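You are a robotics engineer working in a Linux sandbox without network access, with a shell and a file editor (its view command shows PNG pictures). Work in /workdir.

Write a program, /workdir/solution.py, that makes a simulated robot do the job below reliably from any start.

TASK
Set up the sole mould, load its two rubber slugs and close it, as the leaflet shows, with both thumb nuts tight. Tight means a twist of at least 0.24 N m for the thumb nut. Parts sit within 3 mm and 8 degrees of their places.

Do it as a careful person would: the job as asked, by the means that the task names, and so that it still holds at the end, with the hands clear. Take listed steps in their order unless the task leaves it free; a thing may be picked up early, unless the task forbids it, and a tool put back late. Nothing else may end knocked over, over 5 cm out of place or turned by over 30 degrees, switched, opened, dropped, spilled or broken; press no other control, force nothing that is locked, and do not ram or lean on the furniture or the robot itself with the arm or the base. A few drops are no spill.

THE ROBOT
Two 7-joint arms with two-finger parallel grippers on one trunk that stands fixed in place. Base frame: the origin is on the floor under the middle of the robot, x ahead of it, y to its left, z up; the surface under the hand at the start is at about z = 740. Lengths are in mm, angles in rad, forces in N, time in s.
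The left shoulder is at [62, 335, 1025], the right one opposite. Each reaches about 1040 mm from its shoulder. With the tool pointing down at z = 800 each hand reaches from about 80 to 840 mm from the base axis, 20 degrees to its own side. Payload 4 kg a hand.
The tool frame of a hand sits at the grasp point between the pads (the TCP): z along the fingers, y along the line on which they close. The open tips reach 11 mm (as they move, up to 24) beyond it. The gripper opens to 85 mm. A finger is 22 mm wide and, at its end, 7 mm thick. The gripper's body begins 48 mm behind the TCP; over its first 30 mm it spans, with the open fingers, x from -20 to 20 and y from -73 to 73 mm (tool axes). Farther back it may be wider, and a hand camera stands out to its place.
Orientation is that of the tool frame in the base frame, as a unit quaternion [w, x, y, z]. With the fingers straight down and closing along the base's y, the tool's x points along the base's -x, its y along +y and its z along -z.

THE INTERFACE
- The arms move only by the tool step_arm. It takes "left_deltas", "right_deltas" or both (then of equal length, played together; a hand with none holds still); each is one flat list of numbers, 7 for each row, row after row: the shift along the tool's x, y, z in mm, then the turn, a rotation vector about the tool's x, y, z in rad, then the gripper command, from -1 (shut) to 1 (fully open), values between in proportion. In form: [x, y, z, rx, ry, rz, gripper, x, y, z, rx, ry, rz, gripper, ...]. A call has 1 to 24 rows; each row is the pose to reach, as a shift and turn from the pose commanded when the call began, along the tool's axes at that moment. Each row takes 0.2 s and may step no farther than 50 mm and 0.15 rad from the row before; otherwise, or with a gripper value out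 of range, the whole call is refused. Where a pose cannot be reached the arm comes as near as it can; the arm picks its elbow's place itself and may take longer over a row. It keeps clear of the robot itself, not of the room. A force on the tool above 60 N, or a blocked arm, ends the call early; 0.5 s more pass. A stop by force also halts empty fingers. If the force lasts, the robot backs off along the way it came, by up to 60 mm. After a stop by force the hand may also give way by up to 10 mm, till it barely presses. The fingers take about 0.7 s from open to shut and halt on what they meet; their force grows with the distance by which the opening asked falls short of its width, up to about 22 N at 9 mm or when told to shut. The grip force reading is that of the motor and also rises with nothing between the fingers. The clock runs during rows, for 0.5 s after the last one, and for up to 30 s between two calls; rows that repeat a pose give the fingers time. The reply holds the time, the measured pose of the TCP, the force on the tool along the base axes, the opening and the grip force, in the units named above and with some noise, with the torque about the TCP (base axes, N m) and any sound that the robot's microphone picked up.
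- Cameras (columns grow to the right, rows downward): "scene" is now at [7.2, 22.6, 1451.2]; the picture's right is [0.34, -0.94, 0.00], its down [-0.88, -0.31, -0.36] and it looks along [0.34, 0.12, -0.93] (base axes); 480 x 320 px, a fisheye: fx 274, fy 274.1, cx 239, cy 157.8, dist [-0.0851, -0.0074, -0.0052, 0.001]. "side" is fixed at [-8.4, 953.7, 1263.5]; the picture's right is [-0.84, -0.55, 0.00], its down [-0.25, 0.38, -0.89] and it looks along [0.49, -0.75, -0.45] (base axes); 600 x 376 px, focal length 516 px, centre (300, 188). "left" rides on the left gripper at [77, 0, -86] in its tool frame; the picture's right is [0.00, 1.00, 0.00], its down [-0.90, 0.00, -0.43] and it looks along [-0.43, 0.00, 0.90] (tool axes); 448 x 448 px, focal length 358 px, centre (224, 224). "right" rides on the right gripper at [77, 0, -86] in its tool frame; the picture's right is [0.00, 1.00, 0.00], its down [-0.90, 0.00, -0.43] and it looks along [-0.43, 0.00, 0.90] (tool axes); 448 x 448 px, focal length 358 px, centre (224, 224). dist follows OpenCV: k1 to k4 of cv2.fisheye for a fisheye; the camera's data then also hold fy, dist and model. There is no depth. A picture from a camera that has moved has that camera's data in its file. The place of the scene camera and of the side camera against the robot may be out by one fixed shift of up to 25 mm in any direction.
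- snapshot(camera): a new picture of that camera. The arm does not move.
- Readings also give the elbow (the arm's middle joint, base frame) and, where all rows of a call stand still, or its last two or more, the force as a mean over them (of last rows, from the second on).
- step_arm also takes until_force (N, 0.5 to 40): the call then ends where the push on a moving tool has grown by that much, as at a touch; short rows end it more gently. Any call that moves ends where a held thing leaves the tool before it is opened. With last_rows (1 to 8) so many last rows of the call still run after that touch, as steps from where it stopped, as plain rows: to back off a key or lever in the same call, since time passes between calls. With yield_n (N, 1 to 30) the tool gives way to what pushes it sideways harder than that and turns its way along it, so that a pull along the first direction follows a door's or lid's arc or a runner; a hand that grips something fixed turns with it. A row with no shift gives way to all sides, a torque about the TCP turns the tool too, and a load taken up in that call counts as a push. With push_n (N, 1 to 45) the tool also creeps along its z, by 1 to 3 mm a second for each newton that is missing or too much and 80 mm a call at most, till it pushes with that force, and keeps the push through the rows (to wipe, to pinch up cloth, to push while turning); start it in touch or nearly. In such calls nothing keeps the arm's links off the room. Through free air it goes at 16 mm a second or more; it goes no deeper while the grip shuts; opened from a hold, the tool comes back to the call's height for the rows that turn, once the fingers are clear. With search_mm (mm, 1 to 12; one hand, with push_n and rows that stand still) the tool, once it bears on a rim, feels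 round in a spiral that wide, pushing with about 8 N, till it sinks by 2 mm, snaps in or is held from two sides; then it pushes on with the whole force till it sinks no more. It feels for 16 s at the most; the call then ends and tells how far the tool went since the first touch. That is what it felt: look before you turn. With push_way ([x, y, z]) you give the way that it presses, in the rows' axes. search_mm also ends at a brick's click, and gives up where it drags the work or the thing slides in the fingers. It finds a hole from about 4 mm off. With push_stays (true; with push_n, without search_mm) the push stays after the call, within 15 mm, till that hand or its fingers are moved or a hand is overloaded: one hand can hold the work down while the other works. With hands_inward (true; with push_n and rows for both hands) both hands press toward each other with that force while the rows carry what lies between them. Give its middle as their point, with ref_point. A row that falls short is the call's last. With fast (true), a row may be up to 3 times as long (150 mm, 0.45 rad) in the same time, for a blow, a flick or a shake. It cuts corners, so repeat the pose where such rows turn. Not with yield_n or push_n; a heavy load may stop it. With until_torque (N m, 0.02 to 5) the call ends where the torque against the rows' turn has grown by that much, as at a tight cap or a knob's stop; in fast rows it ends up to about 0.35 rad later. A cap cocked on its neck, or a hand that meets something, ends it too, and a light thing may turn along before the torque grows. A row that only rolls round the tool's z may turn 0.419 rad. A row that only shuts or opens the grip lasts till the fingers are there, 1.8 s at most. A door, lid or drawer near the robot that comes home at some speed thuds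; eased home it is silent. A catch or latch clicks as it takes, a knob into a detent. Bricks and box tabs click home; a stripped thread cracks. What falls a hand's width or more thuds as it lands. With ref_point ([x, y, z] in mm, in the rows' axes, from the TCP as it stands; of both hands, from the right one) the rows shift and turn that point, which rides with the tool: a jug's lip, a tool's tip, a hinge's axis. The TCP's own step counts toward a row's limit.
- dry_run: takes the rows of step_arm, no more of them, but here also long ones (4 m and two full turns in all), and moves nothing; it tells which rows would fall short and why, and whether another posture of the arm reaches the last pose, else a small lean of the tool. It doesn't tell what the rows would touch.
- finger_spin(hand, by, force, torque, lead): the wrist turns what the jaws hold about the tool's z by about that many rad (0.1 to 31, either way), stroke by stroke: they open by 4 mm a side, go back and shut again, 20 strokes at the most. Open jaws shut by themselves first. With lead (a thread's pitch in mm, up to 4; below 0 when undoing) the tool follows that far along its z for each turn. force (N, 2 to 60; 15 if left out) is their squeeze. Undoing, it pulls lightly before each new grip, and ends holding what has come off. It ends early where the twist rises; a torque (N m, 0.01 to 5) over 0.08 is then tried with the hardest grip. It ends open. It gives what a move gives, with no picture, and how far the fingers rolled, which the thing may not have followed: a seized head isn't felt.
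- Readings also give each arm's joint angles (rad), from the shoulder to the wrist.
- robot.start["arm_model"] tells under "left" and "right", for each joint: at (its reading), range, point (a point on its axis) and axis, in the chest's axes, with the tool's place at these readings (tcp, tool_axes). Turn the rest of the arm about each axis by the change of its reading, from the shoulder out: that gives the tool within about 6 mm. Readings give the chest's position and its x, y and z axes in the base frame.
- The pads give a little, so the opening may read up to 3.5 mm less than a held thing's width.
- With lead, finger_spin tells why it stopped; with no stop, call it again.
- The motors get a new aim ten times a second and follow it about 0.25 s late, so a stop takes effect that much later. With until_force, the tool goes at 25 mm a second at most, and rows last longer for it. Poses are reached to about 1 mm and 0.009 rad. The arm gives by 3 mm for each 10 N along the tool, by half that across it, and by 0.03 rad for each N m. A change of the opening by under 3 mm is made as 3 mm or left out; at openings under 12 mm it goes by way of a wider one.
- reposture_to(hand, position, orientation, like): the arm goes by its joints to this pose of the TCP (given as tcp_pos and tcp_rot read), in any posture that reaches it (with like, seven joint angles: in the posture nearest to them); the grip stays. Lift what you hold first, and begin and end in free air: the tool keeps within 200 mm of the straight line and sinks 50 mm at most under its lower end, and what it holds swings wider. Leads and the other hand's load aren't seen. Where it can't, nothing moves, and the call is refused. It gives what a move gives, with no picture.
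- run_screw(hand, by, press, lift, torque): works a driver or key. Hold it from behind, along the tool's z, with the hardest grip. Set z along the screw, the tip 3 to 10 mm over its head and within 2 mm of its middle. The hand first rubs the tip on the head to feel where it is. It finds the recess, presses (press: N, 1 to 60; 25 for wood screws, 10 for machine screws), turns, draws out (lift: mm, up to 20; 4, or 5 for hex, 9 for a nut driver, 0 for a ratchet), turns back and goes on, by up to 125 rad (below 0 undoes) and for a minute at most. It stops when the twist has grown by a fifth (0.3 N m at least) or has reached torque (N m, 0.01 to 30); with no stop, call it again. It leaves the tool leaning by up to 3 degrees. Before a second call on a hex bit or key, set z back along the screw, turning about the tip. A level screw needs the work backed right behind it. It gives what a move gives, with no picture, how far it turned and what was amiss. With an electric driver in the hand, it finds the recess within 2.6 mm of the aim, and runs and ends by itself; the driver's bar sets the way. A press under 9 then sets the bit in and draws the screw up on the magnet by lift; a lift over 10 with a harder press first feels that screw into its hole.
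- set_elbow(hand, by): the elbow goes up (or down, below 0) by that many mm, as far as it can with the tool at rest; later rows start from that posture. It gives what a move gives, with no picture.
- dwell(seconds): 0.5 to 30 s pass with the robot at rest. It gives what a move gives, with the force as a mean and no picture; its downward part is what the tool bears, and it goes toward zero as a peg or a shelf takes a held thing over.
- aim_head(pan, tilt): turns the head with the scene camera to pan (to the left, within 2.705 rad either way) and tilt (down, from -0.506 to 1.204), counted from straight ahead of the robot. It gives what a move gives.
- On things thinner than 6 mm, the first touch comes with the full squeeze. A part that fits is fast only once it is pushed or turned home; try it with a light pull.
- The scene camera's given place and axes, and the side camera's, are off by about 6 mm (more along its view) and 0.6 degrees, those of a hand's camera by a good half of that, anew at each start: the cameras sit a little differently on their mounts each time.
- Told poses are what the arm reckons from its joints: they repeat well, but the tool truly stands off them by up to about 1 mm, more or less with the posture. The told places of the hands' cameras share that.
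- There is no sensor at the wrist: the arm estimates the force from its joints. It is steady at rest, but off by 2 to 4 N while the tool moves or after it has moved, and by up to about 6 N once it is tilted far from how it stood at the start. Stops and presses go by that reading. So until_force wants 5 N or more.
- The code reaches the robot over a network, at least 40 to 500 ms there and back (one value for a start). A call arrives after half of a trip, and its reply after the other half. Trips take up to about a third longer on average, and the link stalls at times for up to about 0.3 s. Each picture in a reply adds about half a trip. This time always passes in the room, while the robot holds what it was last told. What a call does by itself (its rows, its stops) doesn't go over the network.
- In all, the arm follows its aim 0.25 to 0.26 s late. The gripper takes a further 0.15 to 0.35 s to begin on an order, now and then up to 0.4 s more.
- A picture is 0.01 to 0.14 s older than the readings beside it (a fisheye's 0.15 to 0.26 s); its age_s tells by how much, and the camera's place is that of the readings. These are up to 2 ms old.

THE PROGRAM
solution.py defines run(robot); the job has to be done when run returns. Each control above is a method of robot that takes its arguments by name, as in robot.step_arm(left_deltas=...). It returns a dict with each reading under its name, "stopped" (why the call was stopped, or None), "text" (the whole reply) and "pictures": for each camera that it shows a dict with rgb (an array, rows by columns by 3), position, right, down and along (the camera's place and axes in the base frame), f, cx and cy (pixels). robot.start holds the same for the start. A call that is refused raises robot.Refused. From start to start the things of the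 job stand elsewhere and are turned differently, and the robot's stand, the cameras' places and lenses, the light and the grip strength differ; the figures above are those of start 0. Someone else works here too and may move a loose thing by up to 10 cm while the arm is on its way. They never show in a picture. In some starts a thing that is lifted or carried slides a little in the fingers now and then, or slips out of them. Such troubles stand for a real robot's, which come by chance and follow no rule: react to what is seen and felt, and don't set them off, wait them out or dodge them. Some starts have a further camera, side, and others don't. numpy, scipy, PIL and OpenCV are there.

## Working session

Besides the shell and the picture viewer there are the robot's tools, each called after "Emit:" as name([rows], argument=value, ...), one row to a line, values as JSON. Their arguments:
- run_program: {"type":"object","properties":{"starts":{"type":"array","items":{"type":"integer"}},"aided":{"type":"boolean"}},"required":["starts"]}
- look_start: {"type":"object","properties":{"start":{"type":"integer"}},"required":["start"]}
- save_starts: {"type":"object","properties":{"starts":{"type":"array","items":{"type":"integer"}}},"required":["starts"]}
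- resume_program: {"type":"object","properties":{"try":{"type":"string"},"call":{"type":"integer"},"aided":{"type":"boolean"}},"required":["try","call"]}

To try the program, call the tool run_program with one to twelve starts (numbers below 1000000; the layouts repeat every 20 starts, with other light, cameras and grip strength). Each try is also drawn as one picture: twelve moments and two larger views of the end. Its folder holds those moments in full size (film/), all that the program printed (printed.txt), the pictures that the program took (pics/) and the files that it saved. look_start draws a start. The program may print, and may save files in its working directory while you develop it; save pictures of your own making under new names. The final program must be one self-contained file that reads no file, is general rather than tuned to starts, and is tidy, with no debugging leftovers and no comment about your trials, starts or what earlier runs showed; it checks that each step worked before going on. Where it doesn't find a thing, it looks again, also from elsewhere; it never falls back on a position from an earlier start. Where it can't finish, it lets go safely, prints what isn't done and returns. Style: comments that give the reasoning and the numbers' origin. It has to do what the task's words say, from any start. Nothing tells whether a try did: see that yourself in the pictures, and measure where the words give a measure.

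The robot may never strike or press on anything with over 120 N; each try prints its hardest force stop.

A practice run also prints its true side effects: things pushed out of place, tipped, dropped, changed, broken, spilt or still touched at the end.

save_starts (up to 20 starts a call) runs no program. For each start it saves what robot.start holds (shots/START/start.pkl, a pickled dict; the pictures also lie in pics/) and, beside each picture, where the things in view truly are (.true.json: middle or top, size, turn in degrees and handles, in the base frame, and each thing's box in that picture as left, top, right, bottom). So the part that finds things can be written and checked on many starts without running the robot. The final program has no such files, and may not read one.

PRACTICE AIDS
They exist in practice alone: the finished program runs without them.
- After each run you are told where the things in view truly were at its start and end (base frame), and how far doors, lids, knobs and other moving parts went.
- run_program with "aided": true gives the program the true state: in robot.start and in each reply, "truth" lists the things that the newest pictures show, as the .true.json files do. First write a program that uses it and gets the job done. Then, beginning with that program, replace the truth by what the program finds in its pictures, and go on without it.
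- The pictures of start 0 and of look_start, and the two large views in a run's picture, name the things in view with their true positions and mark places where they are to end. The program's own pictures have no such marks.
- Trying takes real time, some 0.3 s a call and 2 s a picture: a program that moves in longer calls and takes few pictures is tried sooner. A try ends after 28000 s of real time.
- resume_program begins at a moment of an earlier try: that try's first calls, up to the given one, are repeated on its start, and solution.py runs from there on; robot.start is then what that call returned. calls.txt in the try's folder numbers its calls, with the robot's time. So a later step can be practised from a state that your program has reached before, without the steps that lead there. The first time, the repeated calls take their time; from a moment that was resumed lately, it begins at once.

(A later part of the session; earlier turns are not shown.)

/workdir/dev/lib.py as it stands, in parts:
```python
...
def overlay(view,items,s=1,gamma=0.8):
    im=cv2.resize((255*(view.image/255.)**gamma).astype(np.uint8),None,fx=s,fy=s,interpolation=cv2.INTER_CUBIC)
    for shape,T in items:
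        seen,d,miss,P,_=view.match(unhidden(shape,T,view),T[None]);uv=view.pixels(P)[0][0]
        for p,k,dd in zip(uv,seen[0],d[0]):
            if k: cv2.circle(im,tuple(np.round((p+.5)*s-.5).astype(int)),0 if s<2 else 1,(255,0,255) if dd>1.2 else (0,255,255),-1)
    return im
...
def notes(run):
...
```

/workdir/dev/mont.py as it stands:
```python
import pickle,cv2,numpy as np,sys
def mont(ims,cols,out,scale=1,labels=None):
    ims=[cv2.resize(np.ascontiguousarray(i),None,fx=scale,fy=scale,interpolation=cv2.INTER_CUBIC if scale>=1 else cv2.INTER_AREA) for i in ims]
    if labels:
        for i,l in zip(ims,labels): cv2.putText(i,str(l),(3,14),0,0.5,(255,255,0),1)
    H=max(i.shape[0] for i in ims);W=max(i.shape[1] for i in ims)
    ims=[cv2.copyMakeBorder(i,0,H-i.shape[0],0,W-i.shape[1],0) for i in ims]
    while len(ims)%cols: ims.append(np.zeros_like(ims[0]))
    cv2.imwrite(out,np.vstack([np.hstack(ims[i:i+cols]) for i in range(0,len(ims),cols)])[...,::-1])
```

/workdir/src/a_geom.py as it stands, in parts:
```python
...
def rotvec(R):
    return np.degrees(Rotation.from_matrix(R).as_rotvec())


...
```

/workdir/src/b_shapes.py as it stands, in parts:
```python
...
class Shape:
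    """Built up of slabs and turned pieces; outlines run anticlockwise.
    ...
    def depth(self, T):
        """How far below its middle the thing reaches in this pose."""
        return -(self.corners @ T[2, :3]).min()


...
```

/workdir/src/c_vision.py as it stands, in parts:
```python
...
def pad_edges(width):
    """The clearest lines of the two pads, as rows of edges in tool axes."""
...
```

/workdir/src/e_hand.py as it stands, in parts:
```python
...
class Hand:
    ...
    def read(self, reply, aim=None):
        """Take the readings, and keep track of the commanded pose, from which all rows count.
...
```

```bash
cd /workdir && cat > dev/lg.sh <<'E'
# lg.sh run from to [pattern]
grep -v " cand " /workdir/runs/$1/log.txt | awk -v a=$2 -v b=$3 '$1>=a && $1<=b' | grep -E "${4:-.}" | sed 's/ ratings=.*//; s/ last=.*//; s/ want=[^ ]*//; s/ force=\[[^]]*\]//' | cut -d' ' -f1,3- | cut -c1-140
E
tail -qn1 runs/013*/log.txt; sh dev/lg.sh 013_start40 60 110; echo; sh dev/lg.sh 013_start46 60 100
```

```text
246 420s end real=350.4 cpu=41.0
793 1698s end real=1215.3 cpu=95.6
740 1323s end real=1228.0 cpu=78.3
233 426s end real=364.9 cpu=40.0
516 1108s end real=825.0 cpu=72.6
825 1504s end real=1370.0 cpu=75.9
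61 plan left size insert c2.5 p0 o16 seat[490.0 221.0]
63 measure size insert s0.93 [385.4 -34.9 753.9] t0 tru[2.4 1.1 -0.09]t0 joint=0.7 moved=[2.5 0.44 0.04]
63 plan left size insert c2.1 p0 o16 seat[490.0 221.0]
66 grasp size insert s1.00 tru[2.4 1.1 -0.09]t0 short=0.69 width=24.0
69 load size insert s0.32 tru[1.8 -0.08 -0.02]t0 rated=[0.13 0.32] off=[2.8 -0.14 -0.39 -0.02 -1.7 0.56]
69 mould base s0.78 off=[0.17 1.1 -0.21 0 -0.05 -0.02]
71 near err=[0.39 0.01 -0.3]
72 down err=[-0.01 -0.19 8.0] width=24.0
73 load size insert s0.33 tru[1.4 0.33 0.01]t1 rated=[0.33 0.33] off=[-0.06 -0.12 0.75 0.02 -0.2 -0.15]
73 mould base s0.76 off=[0.02 1.2 -0.29 0.01 -0.04 -0.05]
75 near err=[0.07 0.13 -0.06]
76 down err=[-0.03 0.03 7.5] width=24.0
77 load size insert s0.34 tru[1.2 0.69 -0.98]t2 rated=[0.34 0.34] off=[-0.26 -0.08 0.22 0.02 -0.12 -0.05]
77 mould base s0.74 off=[0.15 1.3 -0.14 0.01 -0.01 -0.06]
79 near err=[0.33 0.3 -0.73]
80 down err=[0.13 -0 6.9] width=24.0
81 load size insert s0.33 tru[0.46 0.55 -0.98]t2 rated=[0.33 0.32] off=[-0.27 -0.05 -0.3 0.01 -0.11 -0.06]
81 mould base s0.83 off=[-0.16 1.2 -0.37 0.01 0.03 0.06]
83 near err=[-0.81 -0.23 0.09]
84 down err=[0.39 0.47 7.7] width=24.0
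85 load size insert s0.35 tru[0.81 1.1 -0.99]t2 rated=[0.35 0.35] off=[-0.03 -0.03 0.34 -0.01 -0.01 -0.37]
85 mould base s0.85 off=[-0.19 1.1 -0.51 0.01 0.02 0.07]
85 TROUBLE text=the size insert does not go into its place
87 load size insert s0.42 tru[0.92 0.75 -0.69]t2 rated=[0.42 0.41] off=[0.28 0 -0.01 -0 -0.03 0.23]
89 near err=[-0.33 -0.52 -0.51]
90 down err=[0.57 -0.32 0.29] width=24.0
99 plan left size insert c2.4 p0 o16 seat[490.0 221.0]
101 measure size insert s0.88 [336.1 47.5 752.5] t1 tru[0.12 2.5 -1.5]t0 joint=0.7 moved=[-0.44 2.0 -1.8]
101 plan left size insert c2.7 p0 o16 seat[490.0 221.0]
104 grasp size insert s1.00 tru[0.12 2.5 -1.5]t0 short=0.31 width=24.0
107 load size insert s0.22 tru[0.38 -0.17 -1.4]t1 rated=[0.22 0.27] off=[0.44 -0.03 -0.01 0.01 -0.13 -0.17]
107 mould base s0.82 off=[-0.13 1.1 -0.22 -0.01 -0.01 -0.01]
109 near err=[-0.17 -0.26 0.04]
110 down err=[1.0 -0.26 6.0] width=24.0

69 survey [489.7 271.9 764.0] 1 1 1 1 1 1 2 2 2 4 4 fix[0.84 0.88 0.85 0.7 0.89 1.0 0.9]
71 plan left size insert c2.3 p0 o16 seat[489.0 272.0]
74 measure size insert s0.92 [466.9 -17.3 753.9] t0 tru[-1.1 2.7 -0.13]t0 joint=0.8 moved=[-0.69 2.0 -0.01]
74 plan left size insert c1.8 p0 o16 seat[489.0 272.0]
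77 grasp size insert s1.00 tru[-1.1 2.7 -0.13]t0 short=0.28 width=24.1
83 load size insert s0.32 tru[-0.17 0.68 -0.1]t0 rated=[0.32 0.33] off=[-0.34 0.02 -0.23 -0.01 -0.54 -0.39]
83 mould base s0.51 off=[0.28 0.69 0.14 0.01 -0.01 0.07]
85 near err=[0.02 -0.03 -0.73]
86 down err=[0.02 0.27 6.8] width=24.1
87 load size insert s0.31 tru[-0.19 -0.09 -0.01]t1 rated=[0.31 0.31] off=[0.12 0.05 -0.1 -0.03 -0.41 -0.12]
87 mould base s0.55 off=[0.45 0.44 0.3 0.01 -0 0.05]
89 near err=[-0.09 0.59 0.2]
90 down err=[-0.49 -0.21 7.0] width=24.1
91 load size insert s0.29 tru[-0.99 0.22 -0]t1 rated=[0.29 0.29] off=[-0.2 0 0.29 -0.02 -0.31 0.13]
91 mould base s0.52 off=[0.44 0.61 0.21 0.02 -0.01 0.07]
93 near err=[0.44 -0.68 0.21]
94 down err=[-0.06 0.12 6.8] width=24.1
95 load size insert s0.31 tru[-0.64 -0.43 -0]t1 rated=[0.31 0.33] off=[-0.28 -0.02 -0 -0.01 -0.16 0.27]
95 mould base s0.50 off=[0.25 0.59 0.32 0.02 0 0.09]
97 near err=[0.41 -0.54 -0.01]
98 down err=[-0.89 0.36 6.8] width=24.1
99 load size insert s0.32 tru[-1.2 -0.17 -0.02]t1 rated=[0.32 0.33] off=[0.11 0.01 0.11 -0.01 -0.08 -0.03]
99 mould base s0.56 off=[-0.04 0.79 0.06 0.02 -0.02 0.1]
99 TROUBLE text=the size insert does not go into its place
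```

```bash
cd /workdir/dev && cat > t22.py <<'E'
exec(open('lib.py').read())
ims=[]
for run,calls in(('013_start40',(63,69)),('013_start46',(74,83))):
    N=notes(run)
    for n in N:
        if n.call in calls and n.tag in('measure','load'):
            for v in n.views():
                v.depth[:]=5000;S=Shape('p','black',2);S.edges=pad_edges(v.width);print(run,v.hand.side,v.width,v.hand.mount[:3,3],rotvec(v.hand.mount[:3,:3]))
                ims.append(overlay(v,[(S,v.tool),(n.thing.shape,n.thing.pose)],2,0.6)[300:,100:800])
mont(ims,3,'o.png')
E
python3 t22.py
```

```text
013_start40 left 85.2 [3.24 4.25 2.01] [ 0.02  0.07 -0.04]
013_start40 left 40.5 [3.24 4.25 2.01] [ 0.02  0.07 -0.04]
013_start40 left 24.0 [3.24 4.25 2.01] [ 0.02  0.07 -0.04]
013_start46 left 85.1 [-0.14  3.3  -3.67] [-0.04  0.23 -0.02]
013_start46 left 40.0 [-0.14  3.3  -3.67] [-0.04  0.23 -0.02]
013_start46 left 24.1 [-0.14  3.3  -3.67] [-0.04  0.23 -0.02]
```

View /workdir/dev/o.png

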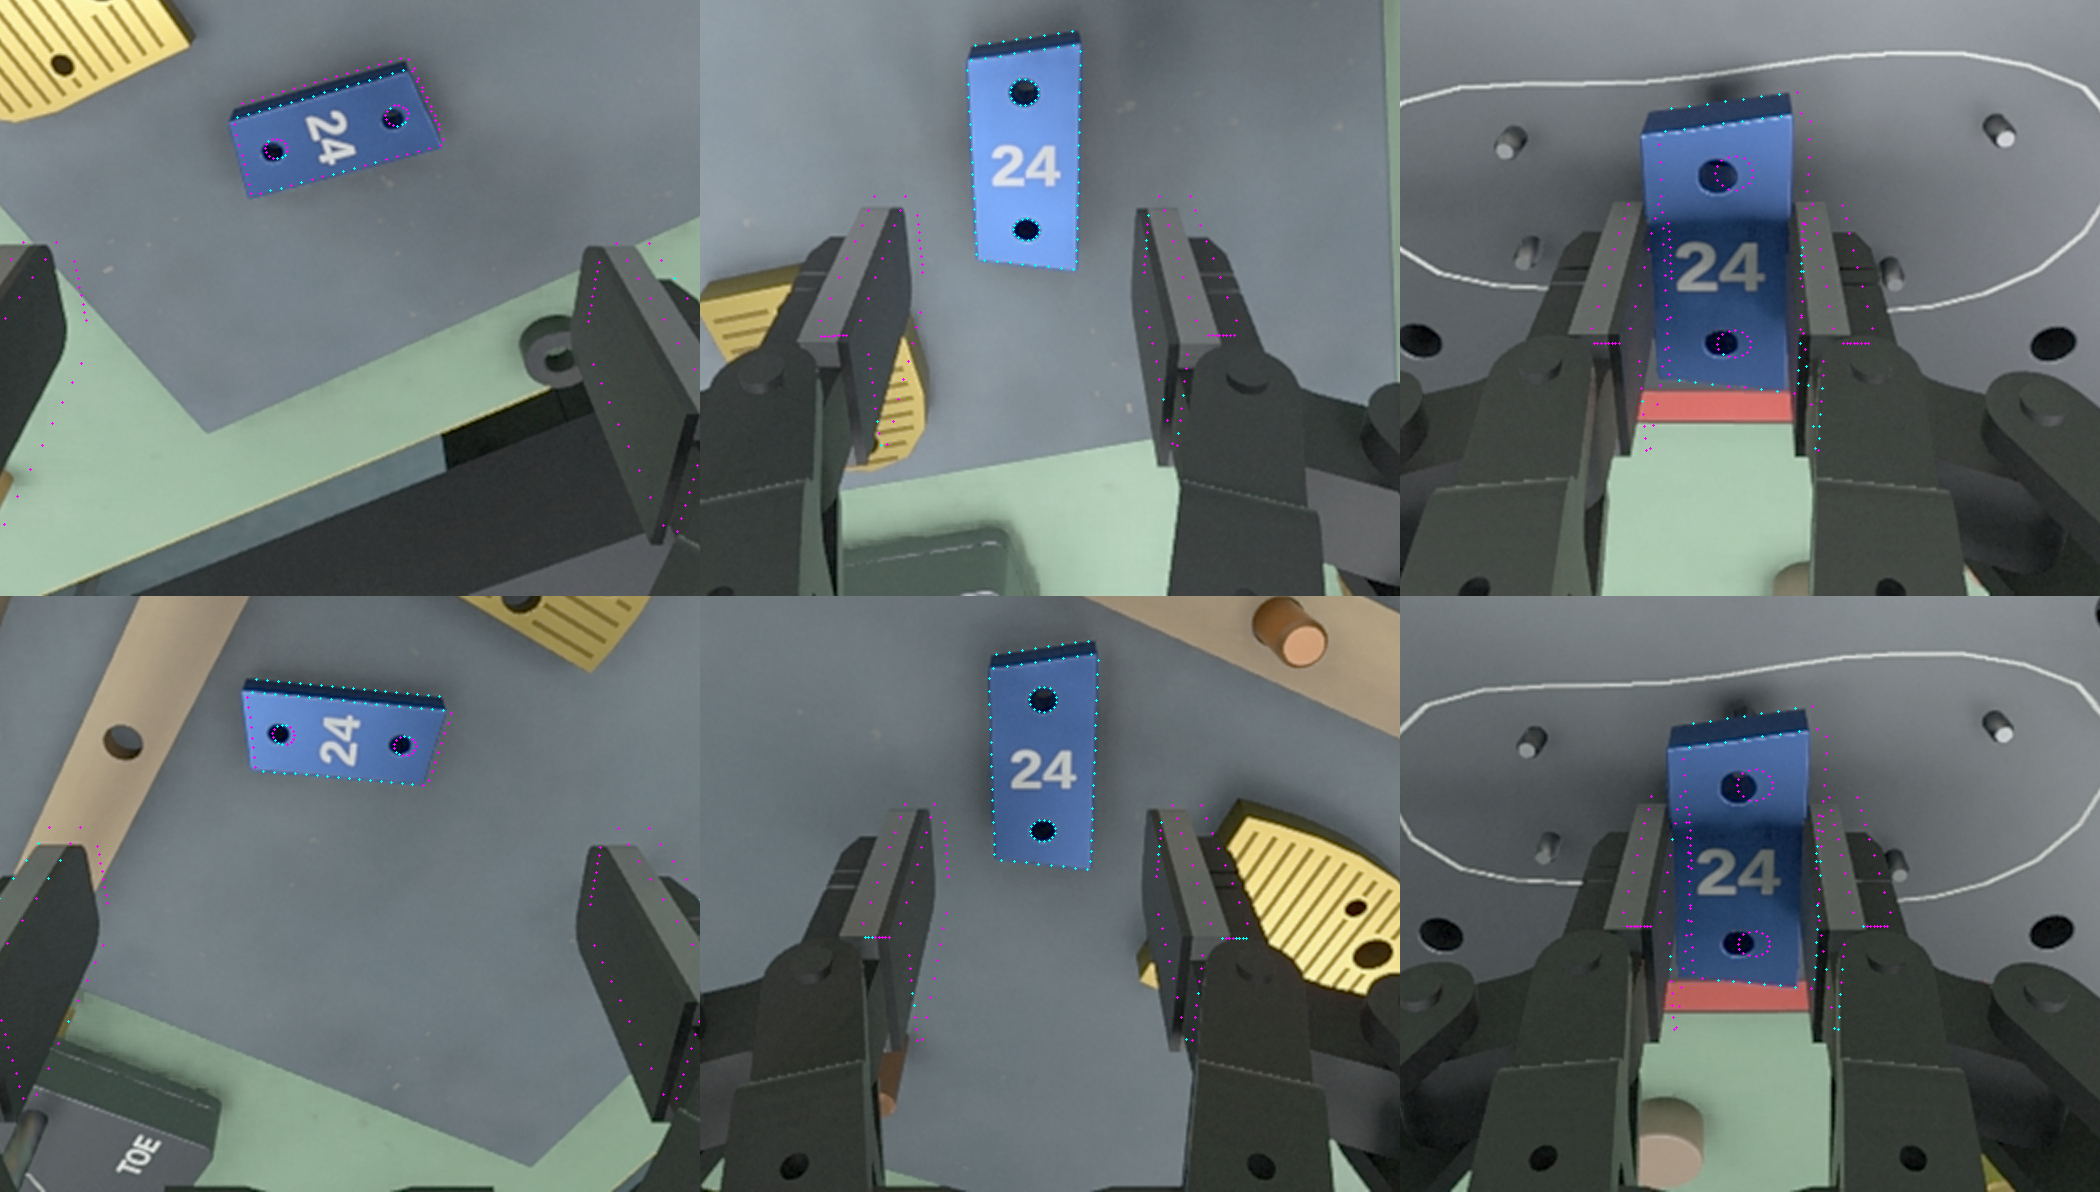

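```bash
cd /workdir; wc -l src/*.py; ls dev runs
```

```text
  110 src/a_geom.py
  240 src/b_shapes.py
  302 src/c_vision.py
  338 src/d_scene.py
  219 src/e_hand.py
  206 src/f_plan.py
  372 src/g_job.py
 1787 total
dev:
arm1.py
base0.py
c20.png
c29.png
cal20.pkl
cal21.pkl
cal22.pkl
cal23.pkl
cal25.pkl
cal26.pkl
cal27.pkl
cal28.pkl
cal29.pkl
cal31.pkl
cal32.pkl
cal35.pkl
cal36.pkl
cal38.pkl
calL0.npy
col.pkl
col.py
e1.py
e2.py
e3.py
e4.py
e5.py
e6.py
e7.py
ed.py
g1.py
g2.py
g3.py
g4.py
geo.py
lg.sh
lib.py
loose20.pkl
loose21.pkl
loose22.pkl
loose23.pkl
loose25.pkl
loose26.pkl
loose27.pkl
loose28.pkl
loose29.pkl
loose31.pkl
loose32.pkl
loose35.pkl
loose36.pkl
loose38.pkl
means.pkl
mk.sh
mont.py
mos.py
o.png
o1.txt
o2.txt
pads.pkl
par.sh
scene0.pkl
scene1.pkl
scene10.pkl
scene11.pkl
scene12.pkl
scene13.pkl
scene14.pkl
scene15.pkl
scene16.pkl
scene17.pkl
scene18.pkl
scene19.pkl
scene2.pkl
scene3.pkl
scene4.pkl
scene5.pkl
scene6.pkl
scene7.pkl
scene8.pkl
scene9.pkl
show.py
t1.py
t10.py
t11.py
t12.py
t13.py
t14.py
t15.py
t16.py
t17.py
t18.py
t19.py
t2.py
t20.py
t21.py
t22.py
t3.py
t4.py
t5.py
t6.py
t7.py
t8.py
t9.py
tail.py
v1.py
v2.py
v3.py
v4.py
v5.py
v6.py

runs:
002_start1
003_start0
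004_start0
005_start0
006_start1
006_start10
006_start2
006_start3
006_start4
006_start5
006_start6
006_start7
006_start8
006_start9
007_start0
007_start11
007_start12
007_start13
007_start14
007_start15
007_start16
007_start17
007_start18
007_start19
008_start0
009_start0
010_start20
010_start29
011_start21
011_start22
011_start23
011_start25
011_start26
011_start27
011_start28
011_start31
011_start32
011_start35
011_start36
011_start38
012_start40
013_start40
013_start41
013_start43
013_start46
013_start49
013_start55
```

```bash
cd /workdir; cat src/a_geom.py src/b_shapes.py
```

```text
import functools
import itertools

import cv2
import numpy as np
from scipy.optimize import least_squares
from scipy.spatial import ConvexHull
from scipy.spatial.transform import Rotation

# ----------------------------------------------------------------------------
# Poses are 4 x 4 matrices. Lengths are in mm and angles in degrees.
# ----------------------------------------------------------------------------
UP = np.array([0.0, 0.0, 1.0])


def pose(p=(0, 0, 0), R=None):
    T = np.eye(4)
    T[:3, 3] = p
    if R is not None:
        T[:3, :3] = R
    return T


def shift(x=0.0, y=0.0, z=0.0):
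    return pose((x, y, z))


def spin(vector):
    """Rotation matrix (or matrices) of a rotation vector given in degrees."""
    return Rotation.from_rotvec(np.radians(vector)).as_matrix()


def turn(x=0.0, y=0.0, z=0.0):
    return pose(R=spin([x, y, z]))


def rotvec(R):
    return np.degrees(Rotation.from_matrix(R).as_rotvec())


def inv(T):
    return pose(-T[:3, :3].T @ T[:3, 3], T[:3, :3].T)


def apply(T, points):
    return np.asarray(points, float) @ T[:3, :3].T + T[:3, 3]


def norm(v):
    return np.linalg.norm(v, axis=-1)


def unit(v):
    return v / np.maximum(norm(v), 1e-9)[..., None]


def wrap(angle):
    return (angle + 180) % 360 - 180


def heading(v):
    return np.degrees(np.arctan2(v[1], v[0]))


def dot(a, b):
    return np.einsum("...i,...i->...", a, b)


def angle_between(a, b):
    return np.degrees(np.arctan2(norm(np.cross(a, b)), dot(a, b)))


def swing(a, b):
    """Rotation vector of the shortest turn that takes direction a to b."""
    return unit(np.cross(a, b)) * angle_between(a, b)


def lean(T):
    """Angle between a part's own z and the vertical."""
    return angle_between(T[:3, 2], UP)


def gap(A, B):
    """Distance and angle between two poses."""
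    return norm(A[:3, 3] - B[:3, 3]), norm(rotvec(A[:3, :3].T @ B[:3, :3]))


def blend(A, B, s):
    R = A[:3, :3] @ spin(rotvec(A[:3, :3].T @ B[:3, :3]) * s)
    return pose(A[:3, 3] + (B[:3, 3] - A[:3, 3]) * s, R)


def raised(T, dz):
    return shift(z=dz) @ T


# Fingers down, camera on the robot's side of the hand.
DOWN = turn(y=180)


class Trouble(Exception):
    """A step did not work out; the caller looks again and tries anew."""


class Dropped(Trouble):
    """The fingers have lost what they held."""


class Impossible(Exception):
    """More tries would not help."""


# ----------------------------------------------------------------------------
# Models of the things. One model serves three ends: its edges are matched to
# the pictures, its skin is tested for colour, and its solids tell what it
# hides from a camera and what the hand must keep clear of.
# ----------------------------------------------------------------------------
class Solid:
    """The convex hull of some corners."""

    def __init__(self, corners):
        self.corners = np.asarray(corners, float)
        self.planes = np.unique(ConvexHull(self.corners).equations.round(5), axis=0)

    def span(self, points, ways, grow=0.0):
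        """The s at which the rays points + s * ways enter and leave (enter > leave: a miss)."""
        room = grow - points @ self.planes[:, :3].T - self.planes[:, 3]
        rate = ways @ self.planes[:, :3].T + 1e-9
        s = room / rate
        return np.where(rate < 0, s, -np.inf).max(-1), np.where(rate > 0, s, np.inf).min(-1)


def at_height(outline, z):
    return np.c_[outline, np.full(len(outline), z)]


def circle(radius, x=0.0, y=0.0, n=16):
    a = np.arange(n) * 2 * np.pi / n
    return np.c_[x + radius * np.cos(a), y + radius * np.sin(a)]


def oblong(length, width, corner=0.0, x=0.0, y=0.0):
    signs = np.array([(1, 1), (-1, 1), (-1, -1), (1, -1)])
    if not corner:
        return signs * (length / 2, width / 2) + (x, y)
    arc = circle(corner, n=12)
    return np.vstack([arc[np.arange(3 * i, 3 * i + 4) % 12] + sign * (length / 2 - corner, width / 2 - corner)
                      for i, sign in enumerate(signs)]) + (x, y)


def block(xs, ys, zs):
    return Solid(list(itertools.product(xs, ys, zs)))


def dots(outline, step):
    """Points and directions along a closed outline, about step apart."""
    legs = np.roll(outline, -1, axis=0) - outline
    ends = np.cumsum(norm(legs))
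    n = int(ends[-1] / step)
    s = (np.arange(n) + 0.5) * ends[-1] / n
    leg = np.searchsorted(ends, s)
    ways = unit(legs)[leg]
    return outline[leg] + legs[leg] - ways * (ends[leg] - s)[:, None], ways


class Shape:
    """Built up of slabs and turned pieces; outlines run anticlockwise.

    A row of edges holds a point, the edge's direction, the normals of its two
    faces, and a radius if it stands for the outline of a barrel, whose place
    depends on the view. A row of skin holds a point and its normal.
    """

    def __init__(self, name, colour, step, repeats=360):
        self.name, self.colour, self.step = name, colour, step
        self.repeats = repeats  # it looks the same after this turn about z; 0 if round
        self.edges, self.skin, self.solids = np.zeros((0, 13)), np.zeros((0, 6)), []

    def add_edges(self, points, ways, one, other, radius=0.0):
        columns = np.broadcast_arrays(points, ways, one, other)
        self.edges = np.vstack([self.edges, np.column_stack([*columns, np.full(len(points), radius)])])

    def add_skin(self, points, normals):
        self.skin = np.vstack([self.skin, np.hstack(np.broadcast_arrays(points, normals))])

    def mark(self, outline, z, face=1, step=None):
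        """The rim of a hole, or a painted line, on a face that looks up (1) or down (-1)."""
        points, ways = dots(outline, step or self.step)
        self.add_edges(at_height(points, z), at_height(ways, 0), face * UP, face * UP)
        return self

    def cover(self, outline, z, face=1, holes=()):
        step = min(0.8 * self.step, np.ptp(outline, axis=0).min() / 2)
        grid = itertools.product(*[np.arange(a + step / 2, b, step) for a, b in zip(outline.min(0), outline.max(0))])
        points = [p for p in grid if cv2.pointPolygonTest(outline.astype(np.float32), p, True) > 1.2
                  and all(np.hypot(p[0] - x, p[1] - y) > d / 2 + 1.2 for x, y, d in holes)]
        self.add_skin(at_height(points, z), face * UP)
        return self

    def slab(self, outline, z0, z1, holes=(), coloured=True, cuts=()):
        """An upright prism with through holes (x, y, diameter), convex between the x of its cuts."""
        outline = np.array(outline, float)
        points, ways = dots(outline, self.step)
        outward = at_height(ways[:, ::-1] * (1, -1), 0)
        for z, face in ((z0, -1), (z1, 1)):
            self.add_edges(at_height(points, z), at_height(ways, 0), face * UP, outward)
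            for x, y, d in holes:
                self.mark(circle(d / 2, x, y, 32), z, face, d / 5)
            if coloured:
                self.cover(outline, z, face, holes)
        if coloured:
            self.add_skin(at_height(points, (z0 + z1) / 2), outward)
        fine = np.vstack([outline, dots(outline, 1.0)[0]]) if cuts else outline
        for a, b in zip((-np.inf, *cuts), (*cuts, np.inf)):
            piece = fine[(fine[:, 0] > a - 1) & (fine[:, 0] < b + 1)].astype(np.float32)
            piece = cv2.approxPolyDP(cv2.convexHull(piece), 0.5, True)[:, 0]
            self.solids.append(Solid(np.vstack([at_height(piece, z0), at_height(piece, z1)])))
        return self

    def turned(self, profile, x=0.0, y=0.0, bore=0.0, coloured=True):
        """A round piece from its profile of (radius, z), foot first."""
        profile = np.array(profile, float)
        rays = at_height(circle(1, n=int(np.clip(2 * np.pi * profile[:, 0].max() / self.step, 8, 32))), 0)
        axis = np.array([x, y, 0.0])
        legs = unit(np.diff(profile, axis=0))
        normals = [-UP] + [rays * dz - UP * dr for dr, dz in legs] + [UP]
        for i, (r, z) in enumerate(profile):
            self.add_edges(axis + rays * r + UP * z, np.cross(UP, rays), normals[i], normals[i + 1])
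        for (r, z0), (r1, z1) in zip(profile, profile[1:]):
            if r == r1:
                line = axis + UP * np.linspace(z0, z1, int((z1 - z0) / self.step) + 3)[1:-1, None]
                self.add_edges(line, UP, UP, -UP, r)
                self.add_edges(line, -UP, UP, -UP, r)
                for point in line[::2] if coloured else ():
                    self.add_skin(point + rays * r, rays)
        for (r, z), face in ((profile[0], -1), (profile[-1], 1)):
            holes = [(x, y, bore)] if bore else []
            if bore:
                self.mark(circle(bore / 2, x, y, 32), z, face, bore / 6)
            if coloured:
                self.cover(circle(r, x, y), z, face, holes)
        self.solids.append(Solid(np.vstack([at_height(circle(r, x, y, 12), z) for r, z in profile])))
        return self

    def centred(self):
        """Move the origin to the middle; origin keeps where that lay in the drawing."""
        corners = np.vstack([solid.corners for solid in self.solids])
        self.origin = (corners.min(0) + corners.max(0)) / 2
        self.corners = corners - self.origin
        self.size = np.ptp(corners, axis=0)
        self.radius = norm(self.corners).max()
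        self.edges[:, :3] -= self.origin
        self.skin[:, :3] -= self.origin
        self.solids = [Solid(solid.corners - self.origin) for solid in self.solids]
        return self

    def depth(self, T):
        """How far below its middle the thing reaches in this pose."""
        return -(self.corners @ T[2, :3]).min()


# All sizes were measured in hand-camera pictures of the parts. They are drawn
# in the mould's axes: x towards TOE, y away from the red stripe, z up from
# the top of the base.
GUIDE_HOLES = [(-74, 40), (74, 40), (-74, -40), (74, -40)]
CORE_HOLES = [(-22, 0), (21, 0), (-66, 0), (65, 5)]
DOWELS = [(-44, -13), (-44, 13), (0, -17), (0, 17), (34, -18), (52, 16)]
STUDS = [(-106, 0), (106, 0)]
RACK_HOLES = [(x, 0) for x in (-96, -32, 32, 96)]


def bores(places, diameter):
    return [(x, y, diameter) for x, y in places]


def base_shape():
    shape = Shape("base", "stripe", 7).slab(oblong(244, 132, 6), -24, 0, bores(GUIDE_HOLES, 10.4), False)
    stripe = oblong(121, 10, y=-60)
    shape.mark(stripe, 0).cover(stripe, 0)
    for x, y in DOWELS:
        shape.mark(circle(1.75, x, y), 7, step=1.8).solids.append(block((x - 2, x + 2), (y - 2, y + 2), (0, 7)))
    for x, y in STUDS:
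        shape.turned([(4.7, 0), (4.7, 59), (4, 60)], x, y, coloured=False)
    return shape.centred()


def lid_shape():
    shape = Shape("lid", "silver", 7, 180).slab(oblong(240, 104, 6), 0, 8, bores(GUIDE_HOLES + STUDS, 11.8))
    shape.slab(oblong(92, 15.5), 32, 42.5, coloured=False)
    shape.solids += [block((x - 6, x + 6), (-8, 8), (8, 44)) for x in (-40, 40)]
    return shape.centred()


def leaflet_shape():
    """A 420 x 300 card that leans back at 60 degrees on a flat foot.

    Its printed frame runs close beside its rim, so its skin is the strip of
    table that must show just round its foot.
    """
    shape = Shape("leaflet", "table", 8)
    slope = np.array([0, 0.5, 0.866])
    face = np.cross((1, 0, 0), slope)
    shape.add_edges(np.outer(np.arange(-204, 210, 8), (1, 0, 0)) + 2 * UP, (1, 0, 0), face, face)
    for x in (-210, 210):
        shape.add_edges(np.outer(np.arange(6, 200, 8), slope) + (x, 0, 2), slope, face, face)
    points = dots(oblong(432, 206, y=97), 8)[0]
    shape.add_skin(at_height(points[points[:, 1] < 70], 0), UP)
    shape.solids = [Solid([(x, y, z) for x in (-210, 210) for y, z in ((0, 0), (0, 2), (150, 262), (188, 0))])]
    return shape.centred()


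def mat_shape():
    """Parts cover much of a mat, so its skin too is the table round it."""
    shape = Shape("mat", "table", 14, 180).slab(oblong(270, 300), 0, 9, coloured=False)
    shape.add_skin(at_height(dots(oblong(284, 314), 14)[0], 0), UP)
    return shape.centred()


BASE = base_shape()
LEAFLET = leaflet_shape()
MAT = mat_shape()
LID_REST = Shape("lid rest", "wood", 6, 180).slab(oblong(140, 50), 0, 7).centred()
CORE_RACK = Shape("core pin rack", "wood", 6, 180).slab(oblong(230, 24.3, 3), 0, 7, bores(RACK_HOLES, 10.8)).centred()
GUIDE_RACK = Shape("guide pin rack", "wood", 6, 180).slab(oblong(230, 24.3, 3), 0, 13, bores(RACK_HOLES, 11.4)).centred()

INSERT = Shape("size insert", "blue", 3).slab(
    [(11.8, 27.6), (-11.8, 24), (-11.8, -25.2), (11.8, -28.2)], 0, 10, bores(DOWELS[2:4], 6)).centred()
HEEL = Shape("heel plate", "brass", 4).slab(
    [(-12.5, 24.3), (-53.2, 22.4), (-65.2, 19), (-74.3, 11.5), (-77.5, 0), (-74.3, -11.5), (-65.3, -19.1),
     (-53.2, -22.5), (-32, -23.5), (-12.5, -25.2)],
    0, 10, bores(DOWELS[:2], 6) + bores(CORE_HOLES[0::2], 11)).centred()
TOE = Shape("toe plate", "brass", 4).slab(
    [(12.4, 28.2), (12.4, -28.8), (19.5, -29.5), (32.2, -29.6), (44, -28), (55.9, -24.1), (65.9, -18.2),
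     (73.8, -8.8), (77.8, 2.9), (75.6, 14.1), (67, 23.2), (55, 27.2), (43, 29.4), (32, 29.8), (22, 29.2)],
    0, 10, bores(DOWELS[4:], 6) + bores(CORE_HOLES[1::2], 11)).centred()
SILVER = Shape("silver half", "silver", 6).slab(
    [(92, 52), (-92, 52), (-92, 0.6), (-78.5, 0.6), (-75, 12.2), (-65.8, 20.4), (-53.4, 24.1), (-36.1, 25),
     (-16.4, 25.2), (13.6, 29.6), (32.6, 31.2), (43.6, 30.9), (55.2, 28.8), (67.8, 24.2), (76.5, 14.9),
     (78.5, 2.4), (92, 0.5)], 0, 26, bores(GUIDE_HOLES[:2], 11), cuts=(-74, -54, 0, 55, 75)).centred()
RED = Shape("red half", "red", 6).slab(
    [(-92, -52), (92, -52), (92, -0.4), (78, -0.4), (74.4, -9.1), (66, -18.9), (56.2, -24.8), (43.6, -28.8),
     (31.1, -30.4), (15, -30), (-11.9, -26.9), (-32.8, -25.9), (-54.4, -23.6), (-66, -20.1), (-75, -12.3),
     (-78.5, -0.4), (-92, -0.4)], 0, 26, bores(GUIDE_HOLES[2:], 11), cuts=(-74, -54, 0, 50, 72)).centred()
LID = lid_shape()
HANDLE = Shape("lid handle", "black", 7, 180).slab(oblong(108, 32), 0, 44).centred()  # with some room round it
CORE_PIN = Shape("core pin", "copper", 2, 0).turned([(4, 0), (5, 1), (5, 23.6), (4, 24.6)]).centred()
GUIDE_PIN = Shape("guide pin", "steel", 2.5, 0).turned([(4, 0), (5, 1), (5, 55), (3.3, 58)]).centred()
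SLUG = Shape("slug", "rubber", 3, 0).turned([(12.7, 0), (12.7, 14)]).centred()
COLLAR = Shape("collar", "black", 3, 0).turned([(11.8, 0), (11.8, 10)], bore=12).centred()
NUT = Shape("thumb nut", "brass", 3, 0).turned([(10, 0), (15.4, 4.5), (15.4, 16)], bore=10).centred()
```

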